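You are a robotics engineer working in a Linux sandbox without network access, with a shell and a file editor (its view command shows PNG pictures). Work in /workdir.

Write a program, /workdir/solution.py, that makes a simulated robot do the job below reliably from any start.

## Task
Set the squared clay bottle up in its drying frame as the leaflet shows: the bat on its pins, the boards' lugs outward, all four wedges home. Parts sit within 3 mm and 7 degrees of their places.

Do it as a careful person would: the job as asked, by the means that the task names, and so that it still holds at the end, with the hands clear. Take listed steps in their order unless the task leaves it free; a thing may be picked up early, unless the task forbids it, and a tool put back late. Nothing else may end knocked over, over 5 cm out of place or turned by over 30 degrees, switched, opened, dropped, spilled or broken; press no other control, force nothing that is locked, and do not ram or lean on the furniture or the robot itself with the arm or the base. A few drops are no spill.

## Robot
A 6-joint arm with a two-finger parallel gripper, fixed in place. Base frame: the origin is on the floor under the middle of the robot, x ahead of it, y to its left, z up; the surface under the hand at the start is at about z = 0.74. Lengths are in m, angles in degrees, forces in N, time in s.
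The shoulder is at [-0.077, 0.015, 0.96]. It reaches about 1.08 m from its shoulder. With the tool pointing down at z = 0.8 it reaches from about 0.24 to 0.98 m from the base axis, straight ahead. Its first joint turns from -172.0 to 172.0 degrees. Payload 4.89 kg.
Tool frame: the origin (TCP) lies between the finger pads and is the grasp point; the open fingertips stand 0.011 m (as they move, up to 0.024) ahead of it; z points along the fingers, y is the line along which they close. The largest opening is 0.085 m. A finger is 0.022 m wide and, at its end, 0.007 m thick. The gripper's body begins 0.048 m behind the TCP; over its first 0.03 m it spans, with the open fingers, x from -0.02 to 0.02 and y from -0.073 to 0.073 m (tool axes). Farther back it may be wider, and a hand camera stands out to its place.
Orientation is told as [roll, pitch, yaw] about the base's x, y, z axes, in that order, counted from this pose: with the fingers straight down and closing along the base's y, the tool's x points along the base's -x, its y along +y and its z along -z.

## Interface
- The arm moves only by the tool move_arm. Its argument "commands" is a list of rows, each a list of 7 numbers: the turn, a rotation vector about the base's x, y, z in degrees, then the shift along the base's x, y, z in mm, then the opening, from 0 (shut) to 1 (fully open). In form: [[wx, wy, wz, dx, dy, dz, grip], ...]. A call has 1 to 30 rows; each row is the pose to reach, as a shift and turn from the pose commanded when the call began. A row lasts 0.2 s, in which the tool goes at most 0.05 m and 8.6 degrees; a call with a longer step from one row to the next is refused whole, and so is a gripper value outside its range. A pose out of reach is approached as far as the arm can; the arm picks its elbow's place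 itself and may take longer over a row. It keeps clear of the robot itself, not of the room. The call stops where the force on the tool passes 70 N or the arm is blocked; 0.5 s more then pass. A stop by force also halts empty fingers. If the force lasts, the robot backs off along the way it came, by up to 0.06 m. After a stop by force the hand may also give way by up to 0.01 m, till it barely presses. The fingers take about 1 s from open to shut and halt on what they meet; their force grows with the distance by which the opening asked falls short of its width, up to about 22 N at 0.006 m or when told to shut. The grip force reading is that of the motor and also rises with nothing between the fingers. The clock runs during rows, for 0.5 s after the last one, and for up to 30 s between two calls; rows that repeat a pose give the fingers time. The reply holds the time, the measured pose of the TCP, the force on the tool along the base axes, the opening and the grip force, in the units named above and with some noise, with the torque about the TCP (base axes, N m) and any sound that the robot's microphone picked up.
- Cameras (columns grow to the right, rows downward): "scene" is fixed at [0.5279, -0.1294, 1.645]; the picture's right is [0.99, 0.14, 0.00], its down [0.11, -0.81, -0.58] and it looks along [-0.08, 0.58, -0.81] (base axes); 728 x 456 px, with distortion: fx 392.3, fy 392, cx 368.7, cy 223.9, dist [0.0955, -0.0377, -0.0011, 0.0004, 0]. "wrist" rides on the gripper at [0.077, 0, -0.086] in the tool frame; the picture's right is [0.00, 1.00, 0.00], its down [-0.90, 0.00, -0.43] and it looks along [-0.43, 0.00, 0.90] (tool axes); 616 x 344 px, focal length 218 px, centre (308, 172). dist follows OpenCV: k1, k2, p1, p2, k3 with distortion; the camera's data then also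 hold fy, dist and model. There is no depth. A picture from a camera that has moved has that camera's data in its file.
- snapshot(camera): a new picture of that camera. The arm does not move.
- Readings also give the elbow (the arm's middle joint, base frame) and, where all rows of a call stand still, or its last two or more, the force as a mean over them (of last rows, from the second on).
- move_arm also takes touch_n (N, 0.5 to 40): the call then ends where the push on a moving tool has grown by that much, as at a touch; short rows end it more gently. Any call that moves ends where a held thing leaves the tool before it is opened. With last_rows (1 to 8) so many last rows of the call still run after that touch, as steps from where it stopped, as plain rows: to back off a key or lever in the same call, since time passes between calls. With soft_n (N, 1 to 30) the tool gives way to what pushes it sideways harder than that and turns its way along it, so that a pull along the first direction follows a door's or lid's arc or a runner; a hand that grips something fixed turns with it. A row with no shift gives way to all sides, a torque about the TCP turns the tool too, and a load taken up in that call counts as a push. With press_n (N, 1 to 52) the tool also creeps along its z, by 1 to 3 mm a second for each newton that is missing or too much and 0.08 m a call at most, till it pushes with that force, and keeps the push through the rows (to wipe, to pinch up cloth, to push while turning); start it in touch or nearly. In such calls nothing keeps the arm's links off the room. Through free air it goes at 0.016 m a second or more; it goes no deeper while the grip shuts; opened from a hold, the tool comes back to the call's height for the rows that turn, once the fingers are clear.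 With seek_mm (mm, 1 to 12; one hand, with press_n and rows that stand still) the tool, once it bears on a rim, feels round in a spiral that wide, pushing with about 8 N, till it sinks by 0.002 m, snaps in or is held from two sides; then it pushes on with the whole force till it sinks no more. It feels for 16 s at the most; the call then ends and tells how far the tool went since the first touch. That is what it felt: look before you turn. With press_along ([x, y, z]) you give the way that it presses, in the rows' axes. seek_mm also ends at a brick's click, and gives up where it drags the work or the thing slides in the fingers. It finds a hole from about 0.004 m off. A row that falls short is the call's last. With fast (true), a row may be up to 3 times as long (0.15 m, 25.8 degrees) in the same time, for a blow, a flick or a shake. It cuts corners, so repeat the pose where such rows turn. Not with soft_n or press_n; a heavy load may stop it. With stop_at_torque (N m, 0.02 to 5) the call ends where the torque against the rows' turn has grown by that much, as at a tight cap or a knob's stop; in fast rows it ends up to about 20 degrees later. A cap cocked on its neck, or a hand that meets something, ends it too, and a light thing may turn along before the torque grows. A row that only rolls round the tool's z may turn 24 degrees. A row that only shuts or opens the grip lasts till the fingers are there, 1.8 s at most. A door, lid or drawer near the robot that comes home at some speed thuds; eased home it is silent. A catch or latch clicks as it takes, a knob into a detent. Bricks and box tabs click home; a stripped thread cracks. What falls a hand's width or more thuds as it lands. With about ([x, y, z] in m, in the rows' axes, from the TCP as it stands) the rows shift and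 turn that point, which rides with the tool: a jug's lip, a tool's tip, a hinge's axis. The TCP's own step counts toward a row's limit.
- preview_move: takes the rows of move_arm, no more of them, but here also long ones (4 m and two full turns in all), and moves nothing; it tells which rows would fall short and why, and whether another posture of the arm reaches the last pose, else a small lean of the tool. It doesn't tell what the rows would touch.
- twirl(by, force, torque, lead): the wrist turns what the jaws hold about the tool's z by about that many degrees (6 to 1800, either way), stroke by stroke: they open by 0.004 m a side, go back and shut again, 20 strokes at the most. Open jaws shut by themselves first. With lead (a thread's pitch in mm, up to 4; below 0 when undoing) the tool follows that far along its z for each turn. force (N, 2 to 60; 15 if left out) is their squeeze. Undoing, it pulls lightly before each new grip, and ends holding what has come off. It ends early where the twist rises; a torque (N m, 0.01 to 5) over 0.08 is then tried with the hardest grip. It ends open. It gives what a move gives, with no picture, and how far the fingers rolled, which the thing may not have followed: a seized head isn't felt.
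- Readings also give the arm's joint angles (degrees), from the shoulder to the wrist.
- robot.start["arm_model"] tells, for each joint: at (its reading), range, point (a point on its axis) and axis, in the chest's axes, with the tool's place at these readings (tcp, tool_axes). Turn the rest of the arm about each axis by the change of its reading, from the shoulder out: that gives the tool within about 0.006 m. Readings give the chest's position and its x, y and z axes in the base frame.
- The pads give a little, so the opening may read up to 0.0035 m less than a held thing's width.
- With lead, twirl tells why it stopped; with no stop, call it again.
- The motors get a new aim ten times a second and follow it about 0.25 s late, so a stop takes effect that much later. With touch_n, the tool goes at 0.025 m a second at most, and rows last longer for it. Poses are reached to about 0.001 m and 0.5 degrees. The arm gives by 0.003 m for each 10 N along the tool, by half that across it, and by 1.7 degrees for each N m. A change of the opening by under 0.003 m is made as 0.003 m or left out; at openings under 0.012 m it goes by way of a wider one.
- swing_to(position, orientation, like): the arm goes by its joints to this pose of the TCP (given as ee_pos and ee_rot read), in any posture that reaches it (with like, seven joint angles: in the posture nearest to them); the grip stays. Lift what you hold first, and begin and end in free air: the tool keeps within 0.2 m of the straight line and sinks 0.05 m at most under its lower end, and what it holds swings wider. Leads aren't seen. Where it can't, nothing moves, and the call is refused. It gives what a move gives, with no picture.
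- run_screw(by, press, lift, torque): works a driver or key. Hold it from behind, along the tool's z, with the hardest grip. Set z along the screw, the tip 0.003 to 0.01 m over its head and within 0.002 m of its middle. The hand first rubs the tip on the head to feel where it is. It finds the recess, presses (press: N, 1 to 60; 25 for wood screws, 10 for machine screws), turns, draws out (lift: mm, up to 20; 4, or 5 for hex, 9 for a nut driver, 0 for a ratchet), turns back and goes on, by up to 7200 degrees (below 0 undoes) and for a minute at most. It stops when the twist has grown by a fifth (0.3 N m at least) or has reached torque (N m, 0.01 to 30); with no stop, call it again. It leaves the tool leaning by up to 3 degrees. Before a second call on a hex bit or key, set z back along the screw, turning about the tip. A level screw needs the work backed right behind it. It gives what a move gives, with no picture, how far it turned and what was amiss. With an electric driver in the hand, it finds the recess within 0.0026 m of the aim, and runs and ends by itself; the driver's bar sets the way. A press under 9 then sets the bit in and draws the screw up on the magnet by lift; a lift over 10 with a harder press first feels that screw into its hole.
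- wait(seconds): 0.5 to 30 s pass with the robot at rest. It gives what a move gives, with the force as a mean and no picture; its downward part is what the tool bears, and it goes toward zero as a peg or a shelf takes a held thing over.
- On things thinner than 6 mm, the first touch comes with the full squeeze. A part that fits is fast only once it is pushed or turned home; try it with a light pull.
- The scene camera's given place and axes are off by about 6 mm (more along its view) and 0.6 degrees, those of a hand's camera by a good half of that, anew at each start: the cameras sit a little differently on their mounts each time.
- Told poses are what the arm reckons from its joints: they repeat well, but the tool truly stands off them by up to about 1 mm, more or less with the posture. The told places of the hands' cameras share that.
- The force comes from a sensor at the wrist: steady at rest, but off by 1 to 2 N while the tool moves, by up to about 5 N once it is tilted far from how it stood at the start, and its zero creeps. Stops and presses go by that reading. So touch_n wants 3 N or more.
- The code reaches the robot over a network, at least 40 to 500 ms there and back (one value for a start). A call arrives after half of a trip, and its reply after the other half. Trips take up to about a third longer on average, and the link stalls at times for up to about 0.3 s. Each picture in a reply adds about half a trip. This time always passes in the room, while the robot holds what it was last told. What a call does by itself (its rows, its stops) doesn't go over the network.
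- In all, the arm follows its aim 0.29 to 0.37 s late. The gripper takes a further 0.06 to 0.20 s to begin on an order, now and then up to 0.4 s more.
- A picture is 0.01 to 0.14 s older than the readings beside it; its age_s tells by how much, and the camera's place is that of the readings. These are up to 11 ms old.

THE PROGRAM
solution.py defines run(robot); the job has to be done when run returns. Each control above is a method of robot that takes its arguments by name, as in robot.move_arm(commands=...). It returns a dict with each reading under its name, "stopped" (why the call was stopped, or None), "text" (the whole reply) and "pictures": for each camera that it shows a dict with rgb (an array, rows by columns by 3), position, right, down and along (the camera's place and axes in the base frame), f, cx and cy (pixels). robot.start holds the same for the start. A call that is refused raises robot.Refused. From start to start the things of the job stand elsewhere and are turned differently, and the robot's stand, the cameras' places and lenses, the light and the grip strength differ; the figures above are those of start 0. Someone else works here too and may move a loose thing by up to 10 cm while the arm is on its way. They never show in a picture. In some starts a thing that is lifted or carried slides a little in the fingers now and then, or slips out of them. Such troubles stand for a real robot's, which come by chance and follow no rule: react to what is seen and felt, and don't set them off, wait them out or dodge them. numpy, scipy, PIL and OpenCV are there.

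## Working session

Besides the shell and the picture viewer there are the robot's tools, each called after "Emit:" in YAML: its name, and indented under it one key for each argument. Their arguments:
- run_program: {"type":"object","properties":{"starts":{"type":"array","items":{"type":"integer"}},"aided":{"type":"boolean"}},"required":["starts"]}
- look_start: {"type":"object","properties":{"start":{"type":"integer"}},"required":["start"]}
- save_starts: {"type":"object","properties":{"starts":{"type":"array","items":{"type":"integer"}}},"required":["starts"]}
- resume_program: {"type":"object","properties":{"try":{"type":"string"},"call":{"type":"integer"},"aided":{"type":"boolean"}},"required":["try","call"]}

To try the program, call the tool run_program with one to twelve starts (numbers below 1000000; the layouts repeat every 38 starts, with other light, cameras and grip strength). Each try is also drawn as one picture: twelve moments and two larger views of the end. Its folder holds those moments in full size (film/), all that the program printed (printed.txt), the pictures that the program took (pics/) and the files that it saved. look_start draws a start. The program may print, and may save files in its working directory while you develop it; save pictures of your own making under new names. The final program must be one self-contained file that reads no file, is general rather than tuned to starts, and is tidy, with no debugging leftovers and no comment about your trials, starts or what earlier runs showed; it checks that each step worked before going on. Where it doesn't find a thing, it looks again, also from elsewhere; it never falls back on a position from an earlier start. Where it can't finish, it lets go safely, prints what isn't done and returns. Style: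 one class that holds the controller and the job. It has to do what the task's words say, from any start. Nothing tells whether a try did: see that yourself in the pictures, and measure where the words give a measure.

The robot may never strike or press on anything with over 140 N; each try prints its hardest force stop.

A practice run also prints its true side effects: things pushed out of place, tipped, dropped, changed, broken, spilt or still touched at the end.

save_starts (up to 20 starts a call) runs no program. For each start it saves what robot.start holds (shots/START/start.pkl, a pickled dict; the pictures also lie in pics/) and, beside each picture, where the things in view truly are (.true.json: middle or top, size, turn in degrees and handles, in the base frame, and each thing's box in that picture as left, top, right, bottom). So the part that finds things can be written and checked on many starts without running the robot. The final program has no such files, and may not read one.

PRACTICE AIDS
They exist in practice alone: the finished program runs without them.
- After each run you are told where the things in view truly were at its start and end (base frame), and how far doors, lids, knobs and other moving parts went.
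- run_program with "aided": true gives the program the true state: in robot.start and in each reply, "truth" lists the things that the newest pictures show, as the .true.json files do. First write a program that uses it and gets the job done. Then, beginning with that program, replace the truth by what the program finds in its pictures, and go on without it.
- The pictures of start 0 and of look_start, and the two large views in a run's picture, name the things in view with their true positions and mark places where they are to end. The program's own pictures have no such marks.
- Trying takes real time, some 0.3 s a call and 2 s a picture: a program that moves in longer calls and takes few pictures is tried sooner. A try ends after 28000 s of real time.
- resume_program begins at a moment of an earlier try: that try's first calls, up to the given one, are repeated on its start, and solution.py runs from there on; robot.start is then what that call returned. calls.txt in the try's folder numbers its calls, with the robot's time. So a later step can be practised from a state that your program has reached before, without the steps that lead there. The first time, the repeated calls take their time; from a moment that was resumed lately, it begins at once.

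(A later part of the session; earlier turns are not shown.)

View /workdir/w/m3.png

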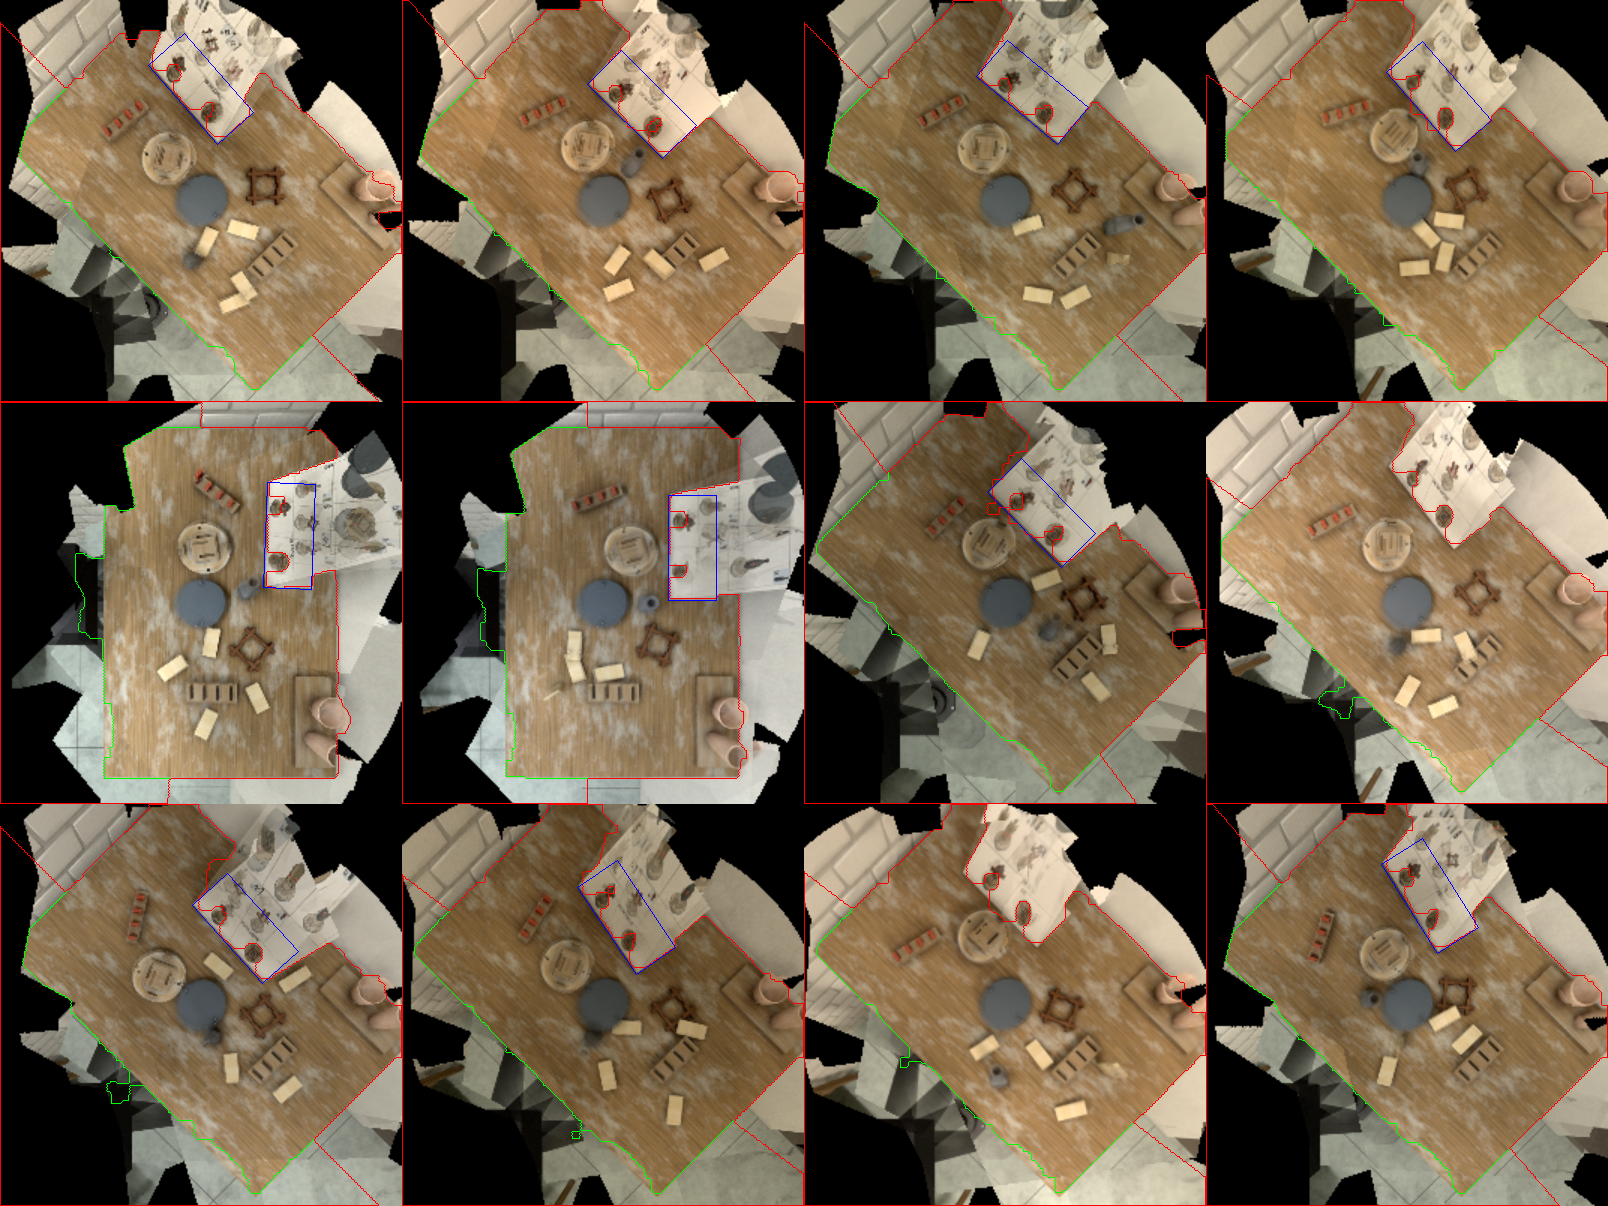

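```bash
cd /workdir && ls && wc -l src/* dev/* && cat build.py && cat src/a_base.py
```

```text
build.py
dev
pics
runs
shots
solution.py
src
start0
w
  265 src/a_base.py
  129 src/b_camera.py
  119 src/c_fit.py
  245 src/d_find.py
   19 dev/log.py
   37 dev/survey.py
  814 total
import sys,glob
parts=sorted(glob.glob('/workdir/src/[a-y]_*.py'))
s=''.join(open(p).read() for p in parts)
open('/workdir/w/sol.py','w').write(s)
for tail in sys.argv[1:]: s+='\n\n'+open(f'/workdir/dev/{tail}.py').read()
open('/workdir/solution.py','w').write(s); print(len(s.splitlines()),'lines')
"""Sets the squared clay bottle up in its drying frame.

Order of work, as on the leaflet: bat, two boards, bottle, two boards, collar, four wedges.
Everything is found with the wrist camera, by fitting the parts' edges to its pictures.
Lengths are in mm, angles in degrees, poses are 4 x 4 matrices in the robot's base frame.
"""
from functools import lru_cache
from itertools import product
from types import SimpleNamespace as Record

import cv2
import numpy as np
from numpy.linalg import inv, norm
from scipy.optimize import least_squares
from scipy.spatial import ConvexHull
from scipy.spatial.transform import Rotation

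TABLE = 740.0
UP = np.array([0.0, 0.0, 1.0])


# ---------------------------------------------------------------- poses

def frame(axes, origin):
    pose = np.eye(4)
    pose[:3, :3], pose[:3, 3] = axes, origin
    return pose


def shift(x=0.0, y=0.0, z=0.0):
    return frame(np.eye(3), (x, y, z))


def turn(x=0.0, y=0.0, z=0.0):
    """The pose that is turned by this rotation vector."""
    return frame(cv2.Rodrigues(np.radians([float(x), float(y), float(z)]))[0], 0.0)


def placed(pose, points):
    """Points of a pose's own frame, seen from outside it. Takes a stack of poses too."""
    return points @ np.swapaxes(pose[..., :3, :3], -1, -2) + pose[..., None, :3, 3]


def unit(vectors):
    return vectors / (norm(vectors, axis=-1, keepdims=True) + 1e-12)


def bearing(vector):
    return np.degrees(np.arctan2(vector[1], vector[0]))


def polar(radius, azimuth, z=TABLE):
    return np.array([radius * np.cos(np.radians(azimuth)), radius * np.sin(np.radians(azimuth)), z])


def difference(start, end):
    """The turn and the shift, along the base's axes, that lead from one pose to another."""
    spin = Rotation.from_matrix(end[:3, :3] @ start[:3, :3].T).as_rotvec(degrees=True)
    return spin, end[:3, 3] - start[:3, 3]


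def apart(start, end):
    """Angle and distance between two poses."""
    return tuple(norm(part) for part in difference(start, end))


def line(start, end, step, angle=7.5):
    """Evenly spaced poses after start, up to end."""
    spin, way = difference(start, end)
    count = int(np.ceil(max(norm(way) / step, norm(spin) / angle, 1e-6)))
    return [frame(turn(*spin * share)[:3, :3] @ start[:3, :3], start[:3, 3] + way * share)
            for share in np.arange(1, count + 1) / count]


# ---------------------------------------------------------------- the arm

DOWN = turn(y=180)
SHOULDER = np.array([60.0, 0.0, 960.0])
UPPER_ARM, FOREARM, SIDE_STEP, WRIST_STEP, HAND = 425.0, 392.0, 134.0, 100.0, 242.0
JOINT_LOW = np.array([-165.0, -90.0, 14.0, -62.0, 20.0, -174.0])
JOINT_HIGH = np.array([165.0, 108.0, 158.0, 268.0, 160.0, 174.0])
FULLY_OPEN = 85.0


def posture(tools):
    """Inverse kinematics, elbow up, for a stack of tool poses."""
    tools = np.asarray(tools).reshape(-1, 4, 4)
    x, y, z, tcp = (tools[:, :3, k] for k in range(4))
    wrist = tcp - HAND * z - SHOULDER
    reach = np.maximum(np.hypot(wrist[:, 0], wrist[:, 1]), SIDE_STEP)
    swing = np.arctan2(wrist[:, 1], wrist[:, 0]) - np.arcsin(SIDE_STEP / reach)
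    ahead = np.stack([np.cos(swing), np.sin(swing), 0 * swing], 1)
    left = np.cross(UP, ahead)
    link = unit(np.cross(z, left))
    knee = wrist - WRIST_STEP * link
    out, high = (knee * ahead).sum(1), knee[:, 2]
    cosine = np.clip((out ** 2 + high ** 2 - UPPER_ARM ** 2 - FOREARM ** 2) / (2 * UPPER_ARM * FOREARM), -1, 1)
    bend = np.arccos(cosine)
    lean = np.arctan2(out, high) - np.arctan2(FOREARM * np.sin(bend), UPPER_ARM + FOREARM * cosine)
    pitch = np.arctan2(-link[:, 2], (link * ahead).sum(1))
    side = np.arccos(np.clip((z * left).sum(1), -1, 1))
    roll = np.arctan2((link * y).sum(1), -(link * x).sum(1))
    joints = np.degrees(np.stack([swing, lean, bend, lean + bend - pitch, side, roll], 1))
    elbow = UPPER_ARM * (np.sin(lean)[:, None] * ahead + np.cos(lean)[:, None] * UP)
    cuff = knee - SIDE_STEP * left
    spine = [wrist + 90 * z, wrist + 45 * z, wrist, wrist - 15 * z, (wrist + knee) / 2, knee, knee - 12 * link,
             (knee + cuff) / 2, cuff] + [cuff + (elbow - cuff) * share for share in (0.15, 0.3, 0.5)]
    return Record(slack=np.minimum(joints - JOINT_LOW, JOINT_HIGH - joints).min(1), joints=joints,
                  angles=np.degrees(np.stack([swing, pitch, side, roll], 1)), spine=np.stack(spine, 1) + SHOULDER)


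def tool_axes(swing, pitch, side, roll):
    """The tool's axes for the four angles that posture() gives."""
    return (turn(z=swing) @ turn(y=pitch) @ turn(x=90 - side) @ DOWN @ turn(z=roll))[:3, :3]


def arc(start, end, bow=0.0):
    """Poses from start to end, round the base, that keep the wrist's joints within their ranges."""
    angles = posture([start, end]).angles
    radii = [norm(pose[:2, 3]) for pose in (start, end)]
    azimuths = [bearing(pose[:2, 3]) for pose in (start, end)]
    length = norm(end[:3, 3] - start[:3, 3]) + 2 * abs(bow)
    count = int(np.ceil(max(length / 12, np.abs(angles[1] - angles[0]).sum() / 4, 1)))
    poses = []
    for share in np.arange(1, count + 1) / count:
        def mix(a, b):
            return a + (b - a) * share
        spot = polar(mix(*radii) + bow * np.sin(np.pi * share), mix(*azimuths), mix(start[2, 3], end[2, 3]))
        poses.append(frame(tool_axes(*mix(*angles)), spot))
    return poses


def fingertip(opening):
    """How far the fingertips stand ahead of the TCP."""
    return float(np.interp(opening, [0, 13, 28, 42, 54, 60, 72, 85], [23.9, 24, 23.5, 22.2, 19.9, 18.9, 15.5, 10.7]))


def box(x0, x1, y0, y1, z0, z1):
    return np.array(list(product((x0, x1), (y0, y1), (z0, z1))), float)


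def finger_boxes(opening):
    half, tip = opening / 2, fingertip(opening)
    one = [box(-11, 11, half, half + 7.5, tip - 39, tip),
           box(-10, 10, half + 5, half + 13.5, tip - 39, tip - 7),
           box(-10, 10, half + 5, half + 24, tip - 45, tip - 30),
           box(-20, 20, half - 6, half + 38, tip - 60, tip - 39),
           box(-20, 20, 20, min(73, half + 46), -90, tip - 55)]
    return one + [corners * [1, -1, 1] for corners in one]


@lru_cache(None)
def hand_points(opening):
    """Points on the skin of the fingers, the gripper's body and its cameras, in the tool's frame."""
    rigid = [box(-20, 20, -25, 25, -90, -48), box(-34, 34, -34, 34, -150, -85),
             box(62, 99, -22, 22, -114, -76), box(34, 62, -15, 15, -125, -100), box(-52, -30, -17, 17, -120, -72)]
    points = []
    for corners in finger_boxes(opening) + rigid:
        low, high = corners.min(0), corners.max(0)
        pitch = 7.5 if high[2] > 0 else 16
        grid = np.array(list(product(*(np.linspace(a, b, int(np.ceil((b - a) / pitch)) + 1)
                                       for a, b in zip(low, high)))))
        on_faces = (np.isclose(grid, low) | np.isclose(grid, high)).sum(1)
        points.append(grid[(on_faces > 1) | np.isclose(grid[:, 2], high[2])])
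    return np.concatenate(points)


# ---------------------------------------------------------------- the parts' shapes

def ring(radius, z, x=0.0, sides=24):
    angles = (np.arange(sides) + 0.5) * 2 * np.pi / sides
    radius = radius / np.cos(np.pi / sides)
    return np.stack([x + radius * np.cos(angles), radius * np.sin(angles), np.full(sides, float(z))], 1)


def drum(radius, z0, z1, top_radius=None, x=0.0, sides=24):
    return np.concatenate([ring(radius, z0, x, sides), ring(top_radius or radius, z1, x, sides)])


def oblong(x0, x1, y0, y1, z):
    return np.array([[x0, y0, z], [x1, y0, z], [x1, y1, z], [x0, y1, z]], float)


def squircle(half, power, z):
    points = ring(1.0, z, sides=32)
    points[:, :2] *= half / norm(points[:, :2], power, axis=1, keepdims=True)
    return points


def depth_in(shape, points):
    """Distance of points from a shape, negative inside it; a little short off its corners."""
    return np.maximum.reduceat(shape.planes[:, :3] @ points.T + shape.planes[:, 3:], shape.first).min(0)


def make_shape(solids, marks=(), unseen=(), pitch=3.0):
    """A rigid body of convex solids, with points along its edges. Marks are outlines on level faces."""
    planes, edges = [], []
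    for index, corners in enumerate([*solids, *unseen]):
        hull = ConvexHull(corners)
        planes.append(np.unique(hull.equations.round(5), axis=0))
        for face, others in enumerate(hull.neighbors if index < len(solids) else ()):
            for k, other in enumerate(others):
                normals = hull.equations[[face, other], :3]
                if other > face and normals[0] @ normals[1] < 0.9995:
                    edges.append((*corners[np.delete(hull.simplices[face], k)], *normals, False))
    edges += [(a, b, UP, UP, True) for loop in marks for a, b in zip(loop, np.roll(loop, -1, 0))]
    shape = Record(planes=np.concatenate(planes), first=np.cumsum([0] + [len(p) for p in planes[:-1]]),
                   solids=list(solids), pitch=pitch)
    samples = []
    for a, b, one, other, mark in edges:
        count = max(1, round(norm(b - a) / pitch))
        samples += [(a + (b - a) * (k + 0.5) / count, unit(b - a), one, other, [mark] * 3) for k in range(count)]
    samples = np.random.default_rng(0).permutation(np.array(samples, float))
    points, along, one, other, mark = samples.transpose(1, 0, 2)
    mark = mark[:, 0] > 0
    out, across = unit(one + other), unit(one - other)
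    free = [depth_in(shape, points + 0.3 * (out + sign * 1.6 * across)) > 0 for sign in (1, -1)]
    covered = depth_in(shape, points + 0.3 * out) < 0
    keep = mark | np.where(covered, free[0] != free[1], free[0] & free[1])
    lift = 0.4 * np.where(covered[:, None], np.where(free[0][:, None], across, -across), out)
    shape.points, shape.along, shape.one, shape.other = points[keep], along[keep], one[keep], other[keep]
    shape.lifted = (points + lift)[keep]
    shape.sharp = (mark | ((one * other).sum(1) < 0.8))[keep]
    everything = np.concatenate([*solids, *unseen])
    shape.middle = (everything.min(0) + everything.max(0)) / 2
    shape.radius = norm(everything - shape.middle, axis=1).max()
    between = (shape.points + np.roll(shape.points, 1, 0)) / 2
    shape.inner = between[np.argsort(depth_in(shape, between))[:40]]
    return shape


def section(half_width, y0, y1, z):
    return oblong(-half_width, half_width, y0, y1, z)


PIN_RADIUS, SLOT_RADIUS, SLOT_DEPTH, BAT_HEIGHT = 85.0, 33.9, 18.0, 27.0
BOARD_WIDTH, BOARD_HEIGHT, LUG_TOP = 54.0, 116.0, 93.0
COLLAR_HEIGHT, HEAD_HEIGHT, BLADE_LENGTH, BOTTLE_HEIGHT = 16.0, 20.0, 34.0, 150.0
RACK_SLOTS, RACK_FLOOR = (-78.0, -26.0, 26.0, 78.0), 8.0

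# A board's origin is the middle of its foot, a wedge's the top of its blade; both have y outward.
BOARD = make_shape([
    np.concatenate([section(25.5, -3.5, 3.5, 0), section(27, -5, 5, 2.5), section(27, -5, 5, 108),
                    section(27, -5, 2.6, 114.5), section(25.5, -5, 2, BOARD_HEIGHT)]),
    box(16, 27, 5, 13, 84, LUG_TOP), box(-27, -16, 5, 13, 84, LUG_TOP)], pitch=2.5)
WEDGE = make_shape([box(-14, 14, 0, 12.6, 0, HEAD_HEIGHT),
                    np.concatenate([section(10, 0, 5.7, 0), section(7.75, 0, 1.4, -BLADE_LENGTH)])], pitch=1.5)
COLLAR = make_shape([placed(turn(z=90 * k), box(*sides, 0, COLLAR_HEIGHT)) for k in range(4) for sides in (
    (45.15, 53.5, -74, 74), (39.7, 45.15, 10.6, 74), (39.7, 45.15, -74, -10.6))])
BOTTLE = make_shape([
    np.concatenate([squircle(26, 6, 0), squircle(28, 6, 4), squircle(28, 6, 88), squircle(21, 2.5, 106), ring(13, 121)]),
    drum(13, 121, 140),
    np.concatenate([ring(13, 140), ring(17.5, 146), ring(18.2, 147.7), ring(17.5, 149.3), ring(15.8, BOTTLE_HEIGHT)])],
    pitch=2.5)
# The bat's origin is the top of its plinth; its holes, and the wheel's pins, lie on the x axis.
BAT = make_shape(
    [drum(100, -BAT_HEIGHT, -SLOT_DEPTH, sides=64), box(-51, 51, -51, 51, -SLOT_DEPTH, 0),
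     box(-20, 20, 76, 88, -SLOT_DEPTH, -0.5), box(-20, 20, -88, -76, -SLOT_DEPTH, -0.5)],
    marks=[mark for side in (1, -1) for mark in (
        oblong(side * 28.45, side * 39.3, -27.7, 27.7, 0), ring(6.1, -SLOT_DEPTH, side * PIN_RADIUS))])
WHEEL = make_shape([drum(97.6, -10, 0, sides=64)] + [drum(4.8, 0, 14.5, 2.6, side * PIN_RADIUS, 16) for side in (1, -1)],
                   unseen=[drum(60, -45, -10, sides=12)], pitch=1.5)
STAND = make_shape([drum(60, 0, 30)])
RACK = make_shape([box(-38, 38, -100, 100, 0, 26)], marks=[section(28, y - 5.8, y + 5.8, 26) for y in RACK_SLOTS])
WEDGE_RACK = make_shape([box(-22, 22, -95, 95, 0, 44)])
```

```bash
cd /workdir && cat src/b_camera.py src/c_fit.py
```

```text
# ---------------------------------------------------------------- pictures

MOUNT = shift(77, 0, -86) @ turn(y=-25.5) @ turn(z=90)


def make_picture(data, tool, opening, mount):
    rgb = np.asarray(data["rgb"])
    picture = Record(rgb=rgb, f=data["f"], centre=np.array([data["cx"] - 0.5, data["cy"] - 0.5]),
                     tool=tool, opening=opening, slopes=None)
    picture.tones = tones(picture)
    set_mount(picture, mount)
    return picture


def set_mount(picture, mount):
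    """Puts the camera on the hand, and blanks what the fingers hide from it."""
    picture.camera = picture.tool @ mount
    hidden = np.ones(picture.rgb.shape[:2], np.uint8)
    hidden[3:-3, 3:-3] = 0
    for corners in finger_boxes(picture.opening) + [box(-20, 20, -40, 40, -60, -48)]:
        corners = np.clip(corners, [-14, -99, -65], [14, 99, 99])
        pixels, _ = project(picture, placed(picture.tool, corners))
        cv2.fillConvexPoly(hidden, cv2.convexHull(pixels.round().astype(np.int32)), 1)
    picture.usable = 1 - cv2.dilate(hidden, np.ones((7, 7), np.uint8))


def project(picture, points):
    local = (points - picture.camera[:3, 3]) @ picture.camera[:3, :3]
    depth = np.maximum(local[..., 2], 1.0)
    return local[..., :2] / depth[..., None] * picture.f + picture.centre, depth


def on_level(picture, pixels, z):
    """Where the rays through these pixels meet the height z."""
    rays = np.concatenate([(pixels - picture.centre) / picture.f, np.ones_like(pixels[..., :1])], -1)
    rays = rays @ picture.camera[:3, :3].T
    return picture.camera[:3, 3] + rays * (z - picture.camera[2, 3]) / np.minimum(rays[..., 2:], -1e-6)


def sample(image, pixels, method=cv2.INTER_LINEAR):
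    grid = pixels.reshape(-1, pixels.shape[-2], 2).astype(np.float32)
    return cv2.remap(image, grid, None, method).reshape(pixels.shape[:-1] + image.shape[2:])


def viewpoint(target, distance, azimuth, slant=0.0):
    """The tool pose whose camera sees the target clear of the fingers, looking slant away from straight down."""
    sight = turn(z=azimuth) @ turn(y=-slant)
    pose = sight @ turn(y=12) @ DOWN
    pose[:3, 3] = target + distance * sight[:3, 2] - pose[:3, :3] @ MOUNT[:3, 3]
    return pose


def level_grid(centre, reach, step):
    """Points of a level square; its rows go along y."""
    steps = np.arange(-reach, reach + step / 2, step)
    x, y = np.meshgrid(centre[0] + steps, centre[1] + steps)
    return np.dstack([x, y, np.full(x.shape, centre[2])]).astype(np.float32)


def from_above(picture, image, grid, slant=60.0):
    """An image of this picture, redrawn on a level grid, and where it is valid."""
    pixels, _ = project(picture, grid)
    rays = grid - picture.camera[:3, 3]
    steep = np.hypot(rays[..., 0], rays[..., 1]) < -rays[..., 2] * np.tan(np.radians(slant))
    return sample(image, pixels), steep & (sample(picture.usable, pixels, cv2.INTER_NEAREST) > 0)


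def blur(image, sigma):
    return cv2.GaussianBlur(image, (0, 0), sigma)


def grain_matches(pictures, table, step=1.6):
    """Spots of the table's grain, as pixels in two pictures each."""
    middle = np.mean([picture.camera[:3, 3] for picture in pictures], 0)
    grid = level_grid([middle[0], middle[1], table], 680, step)
    layers = []
    for picture in pictures:
        grey, valid = from_above(picture, np.log(picture.rgb[..., 1:].mean(2, dtype=np.float32) + 8), grid, 52)
        grain = blur(grey, 1.0) - blur(grey, 4.0)
        strong = cv2.dilate((np.abs(grain) > 0.2).astype(np.uint8), np.ones((9, 9), np.uint8)) > 0
        grain /= np.sqrt(blur(grain ** 2, 6.0) + 1e-4)
        valid = cv2.erode((valid & ~strong).astype(np.uint8), np.ones((19, 19), np.uint8))
        layers.append((np.clip(128 + 45 * grain, 0, 255).astype(np.uint8), valid))
    matches = []
    for i, (grain, valid) in enumerate(layers):
        spots = cv2.goodFeaturesToTrack(grain, 250, 0.05, 10, mask=valid, blockSize=13)
        for j in range(i + 1, len(layers) if spots is not None else 0):
            here = spots[layers[j][1][spots[:, 0, 1].astype(int), spots[:, 0, 0].astype(int)] > 0]
            if len(here) < 8:
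                continue
            there, found, error = cv2.calcOpticalFlowPyrLK(grain, layers[j][0], here, None, winSize=(21, 21), maxLevel=1)
            good = (found[:, 0] > 0) & (error[:, 0] < 22)
            ends = [grid[0, 0] + np.pad(step * cells[good, 0], ((0, 0), (0, 1))) for cells in (here, there)]
            matches.append((pictures[i], project(pictures[i], ends[0])[0], pictures[j], project(pictures[j], ends[1])[0]))
    return matches


def calibrate(pictures):
    """How the camera truly sits on the hand, and the table's height: both make the table's grain overlap."""
    def mount_for(state):
        return shift(*state[3:6]) @ MOUNT @ turn(*state[:3])

    def misfit(state):
        mount = mount_for(state)
        for picture in pictures:
            picture.camera = picture.tool @ mount
        gaps = [(on_level(one, here, TABLE + state[6]) - on_level(other, there, TABLE + state[6]))[:, :2].ravel()
                for one, here, other, there in matches]
        return np.concatenate(gaps + [state * [0.2, 0.2, 0.2, 0.02, 0.02, 0.02, 0.2]])

    state = np.zeros(7)
    for scale in (1.5, 0.5, 0.4):
        matches = grain_matches(pictures, TABLE + state[6])
        state = least_squares(misfit, state, loss="cauchy", f_scale=scale).x
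        for picture in pictures:
            set_mount(picture, mount_for(state))
    return mount_for(state), TABLE + state[6]


def told_camera(data):
    axes = Rotation.from_matrix(np.stack([data["right"], data["down"], data["along"]], 1)).as_matrix()
    return frame(axes, 1000 * np.asarray(data["position"]))


def tool_from_camera(camera, offset):
    """The camera's told pose is finer than the tool's, but it is off by a fixed turn and shift."""
    return frame(turn(*offset[:3])[:3, :3] @ camera[:3, :3], camera[:3, 3] + offset[3:]) @ inv(MOUNT)


# ---------------------------------------------------------------- fitting shapes to pictures

def middle(thing):
    return placed(thing.pose, thing.shape.middle[None])[0]


def blocked(shape, points, eye):
    """Which points the shape hides from the eye, all in the shape's frame."""
    near = shape.planes[:, :3] @ points.T + shape.planes[:, 3:]
    far = shape.planes[:, :3] @ eye[:, None] + shape.planes[:, 3:]
    crossing = near / np.where(near == far, 1e-9, near - far)
    enter = np.maximum.reduceat(np.where(near > 0, np.where(far > 0, 2.0, crossing), 0.0), shape.first)
    leave = np.minimum.reduceat(np.where(far > 0, crossing, 1.0), shape.first)
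    return (enter < leave).any(0)


def outline(thing, picture, others=(), spacing=1.6):
    """The points on a thing's edges that this picture should show, with their pixels and normals there."""
    shape, eye = thing.shape, picture.camera[:3, 3]
    own_eye = placed(inv(thing.pose), eye[None])[0]
    sight = own_eye - shape.points
    one, other = (sight * shape.one).sum(1) > 0, (sight * shape.other).sum(1) > 0
    index = np.flatnonzero(np.where(shape.sharp, one | other, one != other))
    scale = picture.f / norm(own_eye - shape.middle)
    index = index[:int(len(index) * min(1.0, shape.pitch * scale / spacing))]
    points = placed(thing.pose, shape.points[index])
    pixels, depth = project(picture, points)
    along = project(picture, points + shape.along[index] @ thing.pose[:3, :3].T)[0] - pixels
    cell = np.clip(pixels.round().astype(int), 0, np.array(picture.usable.shape[::-1]) - 1)
    keep = (picture.usable[cell[:, 1], cell[:, 0]] > 0) & (norm(along, axis=1) * depth > 0.3 * picture.f)
    keep &= points[:, 2] > TABLE - 6
    if keep.any():
        keep[keep] = ~blocked(shape, shape.lifted[index[keep]], own_eye)
    ray = unit(middle(thing) - eye)
    for rival in others:
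        if rival is not thing and keep.any() and \
                norm(np.cross(middle(rival) - eye, ray)) < rival.shape.radius + shape.radius:
            back = inv(rival.pose)
            starts = points[keep] + unit(eye - points[keep])
            keep[keep] = ~blocked(rival.shape, placed(back, starts), placed(back, eye[None])[0])
    return Record(picture=picture, index=index[keep], pixels=pixels[keep],
                  normals=unit(along[keep])[:, ::-1] * [1, -1])


def slopes(picture):
    """Colour gradients, and the steepness from which on one counts as an edge."""
    if picture.slopes is None:
        rgb = blur(picture.rgb.astype(np.float32), 0.7)
        dx, dy = (cv2.Sobel(rgb, -1, k, 1 - k, scale=1 / 8) for k in (1, 0))
        light = blur(rgb.mean(2), 4.0) + 25
        grain = np.median((np.sqrt((dx ** 2 + dy ** 2).sum(2)) / light)[picture.usable > 0])
        picture.slopes = Record(dx=dx, dy=dy, edge=light * (0.012 + 1.8 * grain))
    return picture.slopes


def snap_to_edges(seen, reach):
    """For each outline point: how far along its normal the likeliest edge lies, and how much like an edge that is."""
    steep = slopes(seen.picture)
    steps = np.arange(-reach - 0.5, reach + 0.6, 0.5)
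    normal = seen.normals[:, None, :].astype(np.float32)
    spots = seen.pixels[:, None] + steps[:, None] * normal
    dx, dy = sample(steep.dx, spots), sample(steep.dy, spots)
    across = norm(dx * normal[..., :1] + dy * normal[..., 1:], axis=2)
    askew = norm(dx * normal[..., 1:] - dy * normal[..., :1], axis=2)
    strength = np.maximum(across - askew, 0) / sample(steep.edge, seen.pixels[None])[0, :, None]
    before, peak, after = across[:, :-2], across[:, 1:-1], across[:, 2:]
    merit = (strength ** 2 / (1 + strength ** 2))[:, 1:-1] * ((peak > before) & (peak >= after))
    best = (np.arange(len(merit)), (merit * np.exp(-0.5 * (steps[1:-1] / reach) ** 2)).argmax(1))
    nudge = 0.25 * (before[best] - after[best]) / np.minimum(before[best] - 2 * peak[best] + after[best], -1e-6)
    return steps[1:-1][best[1]] + np.clip(nudge, -0.25, 0.25), merit[best]


def outlines(thing, pictures, others, spacing=1.6):
    return [seen for seen in (outline(thing, picture, others, spacing) for picture in pictures) if len(seen.index) > 3]


def agreement(thing, pictures, others=()):
    """The share of the expected edge points that are there, and their number."""
    merits = [merit * np.exp(-0.5 * (offset / 0.7) ** 2)
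              for offset, merit in (snap_to_edges(seen, 1.5) for seen in outlines(thing, pictures, others))]
    merits = np.concatenate(merits) if merits else np.zeros(0)
    return merits.sum() / (len(merits) + 5), len(merits)


def nudged(pose, pivot, state):
    """A pose, turned and shifted by six numbers along the pivot's axes."""
    return pivot @ shift(*state[3:]) @ turn(*state[:3]) @ inv(pivot) @ pose


def fit(thing, pictures, others, spread, pivot=None, reaches=(5, 3, 2, 1.5)):
    """Moves a thing onto its edges. spread tells how far it may turn and shift along the pivot's axes."""
    pivot = shift(*middle(thing)) if pivot is None else pivot
    start, state = thing.pose, np.zeros(6)
    prior = np.diag(np.asarray(spread, float) ** -2.0)
    for reach in reaches:
        rows, offsets, merits = [], [], []
        for seen in outlines(thing, pictures, others):
            offset, merit = snap_to_edges(seen, reach)
            picture, points = seen.picture, placed(thing.pose, thing.shape.points[seen.index])
            slant = (seen.normals * (seen.pixels - picture.centre)).sum(1, keepdims=True)
            pull = np.hstack([picture.f * seen.normals, -slant]) / project(picture, points)[1][:, None]
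            pull = pull @ picture.camera[:3, :3].T @ pivot[:3, :3]
            lever = placed(inv(pivot), points) - state[3:]
            rows.append(np.hstack([np.radians(np.cross(lever, pull)), pull]))
            offsets.append(offset)
            merits.append(merit)
        if not rows:
            break
        rows, offsets, merits = np.concatenate(rows), np.concatenate(offsets), np.concatenate(merits)
        step = np.zeros(6)
        for scale in (reach, reach / 2, reach / 3, reach / 4):
            weights = merits / (1 + ((offsets - rows @ step) / scale) ** 2)
            step = np.linalg.solve(rows.T @ (rows * weights[:, None]) + prior,
                                   rows.T @ (offsets * weights) - prior @ state)
        state += step
        thing.pose = nudged(start, pivot, state)
    return agreement(thing, pictures, others)[0]
```

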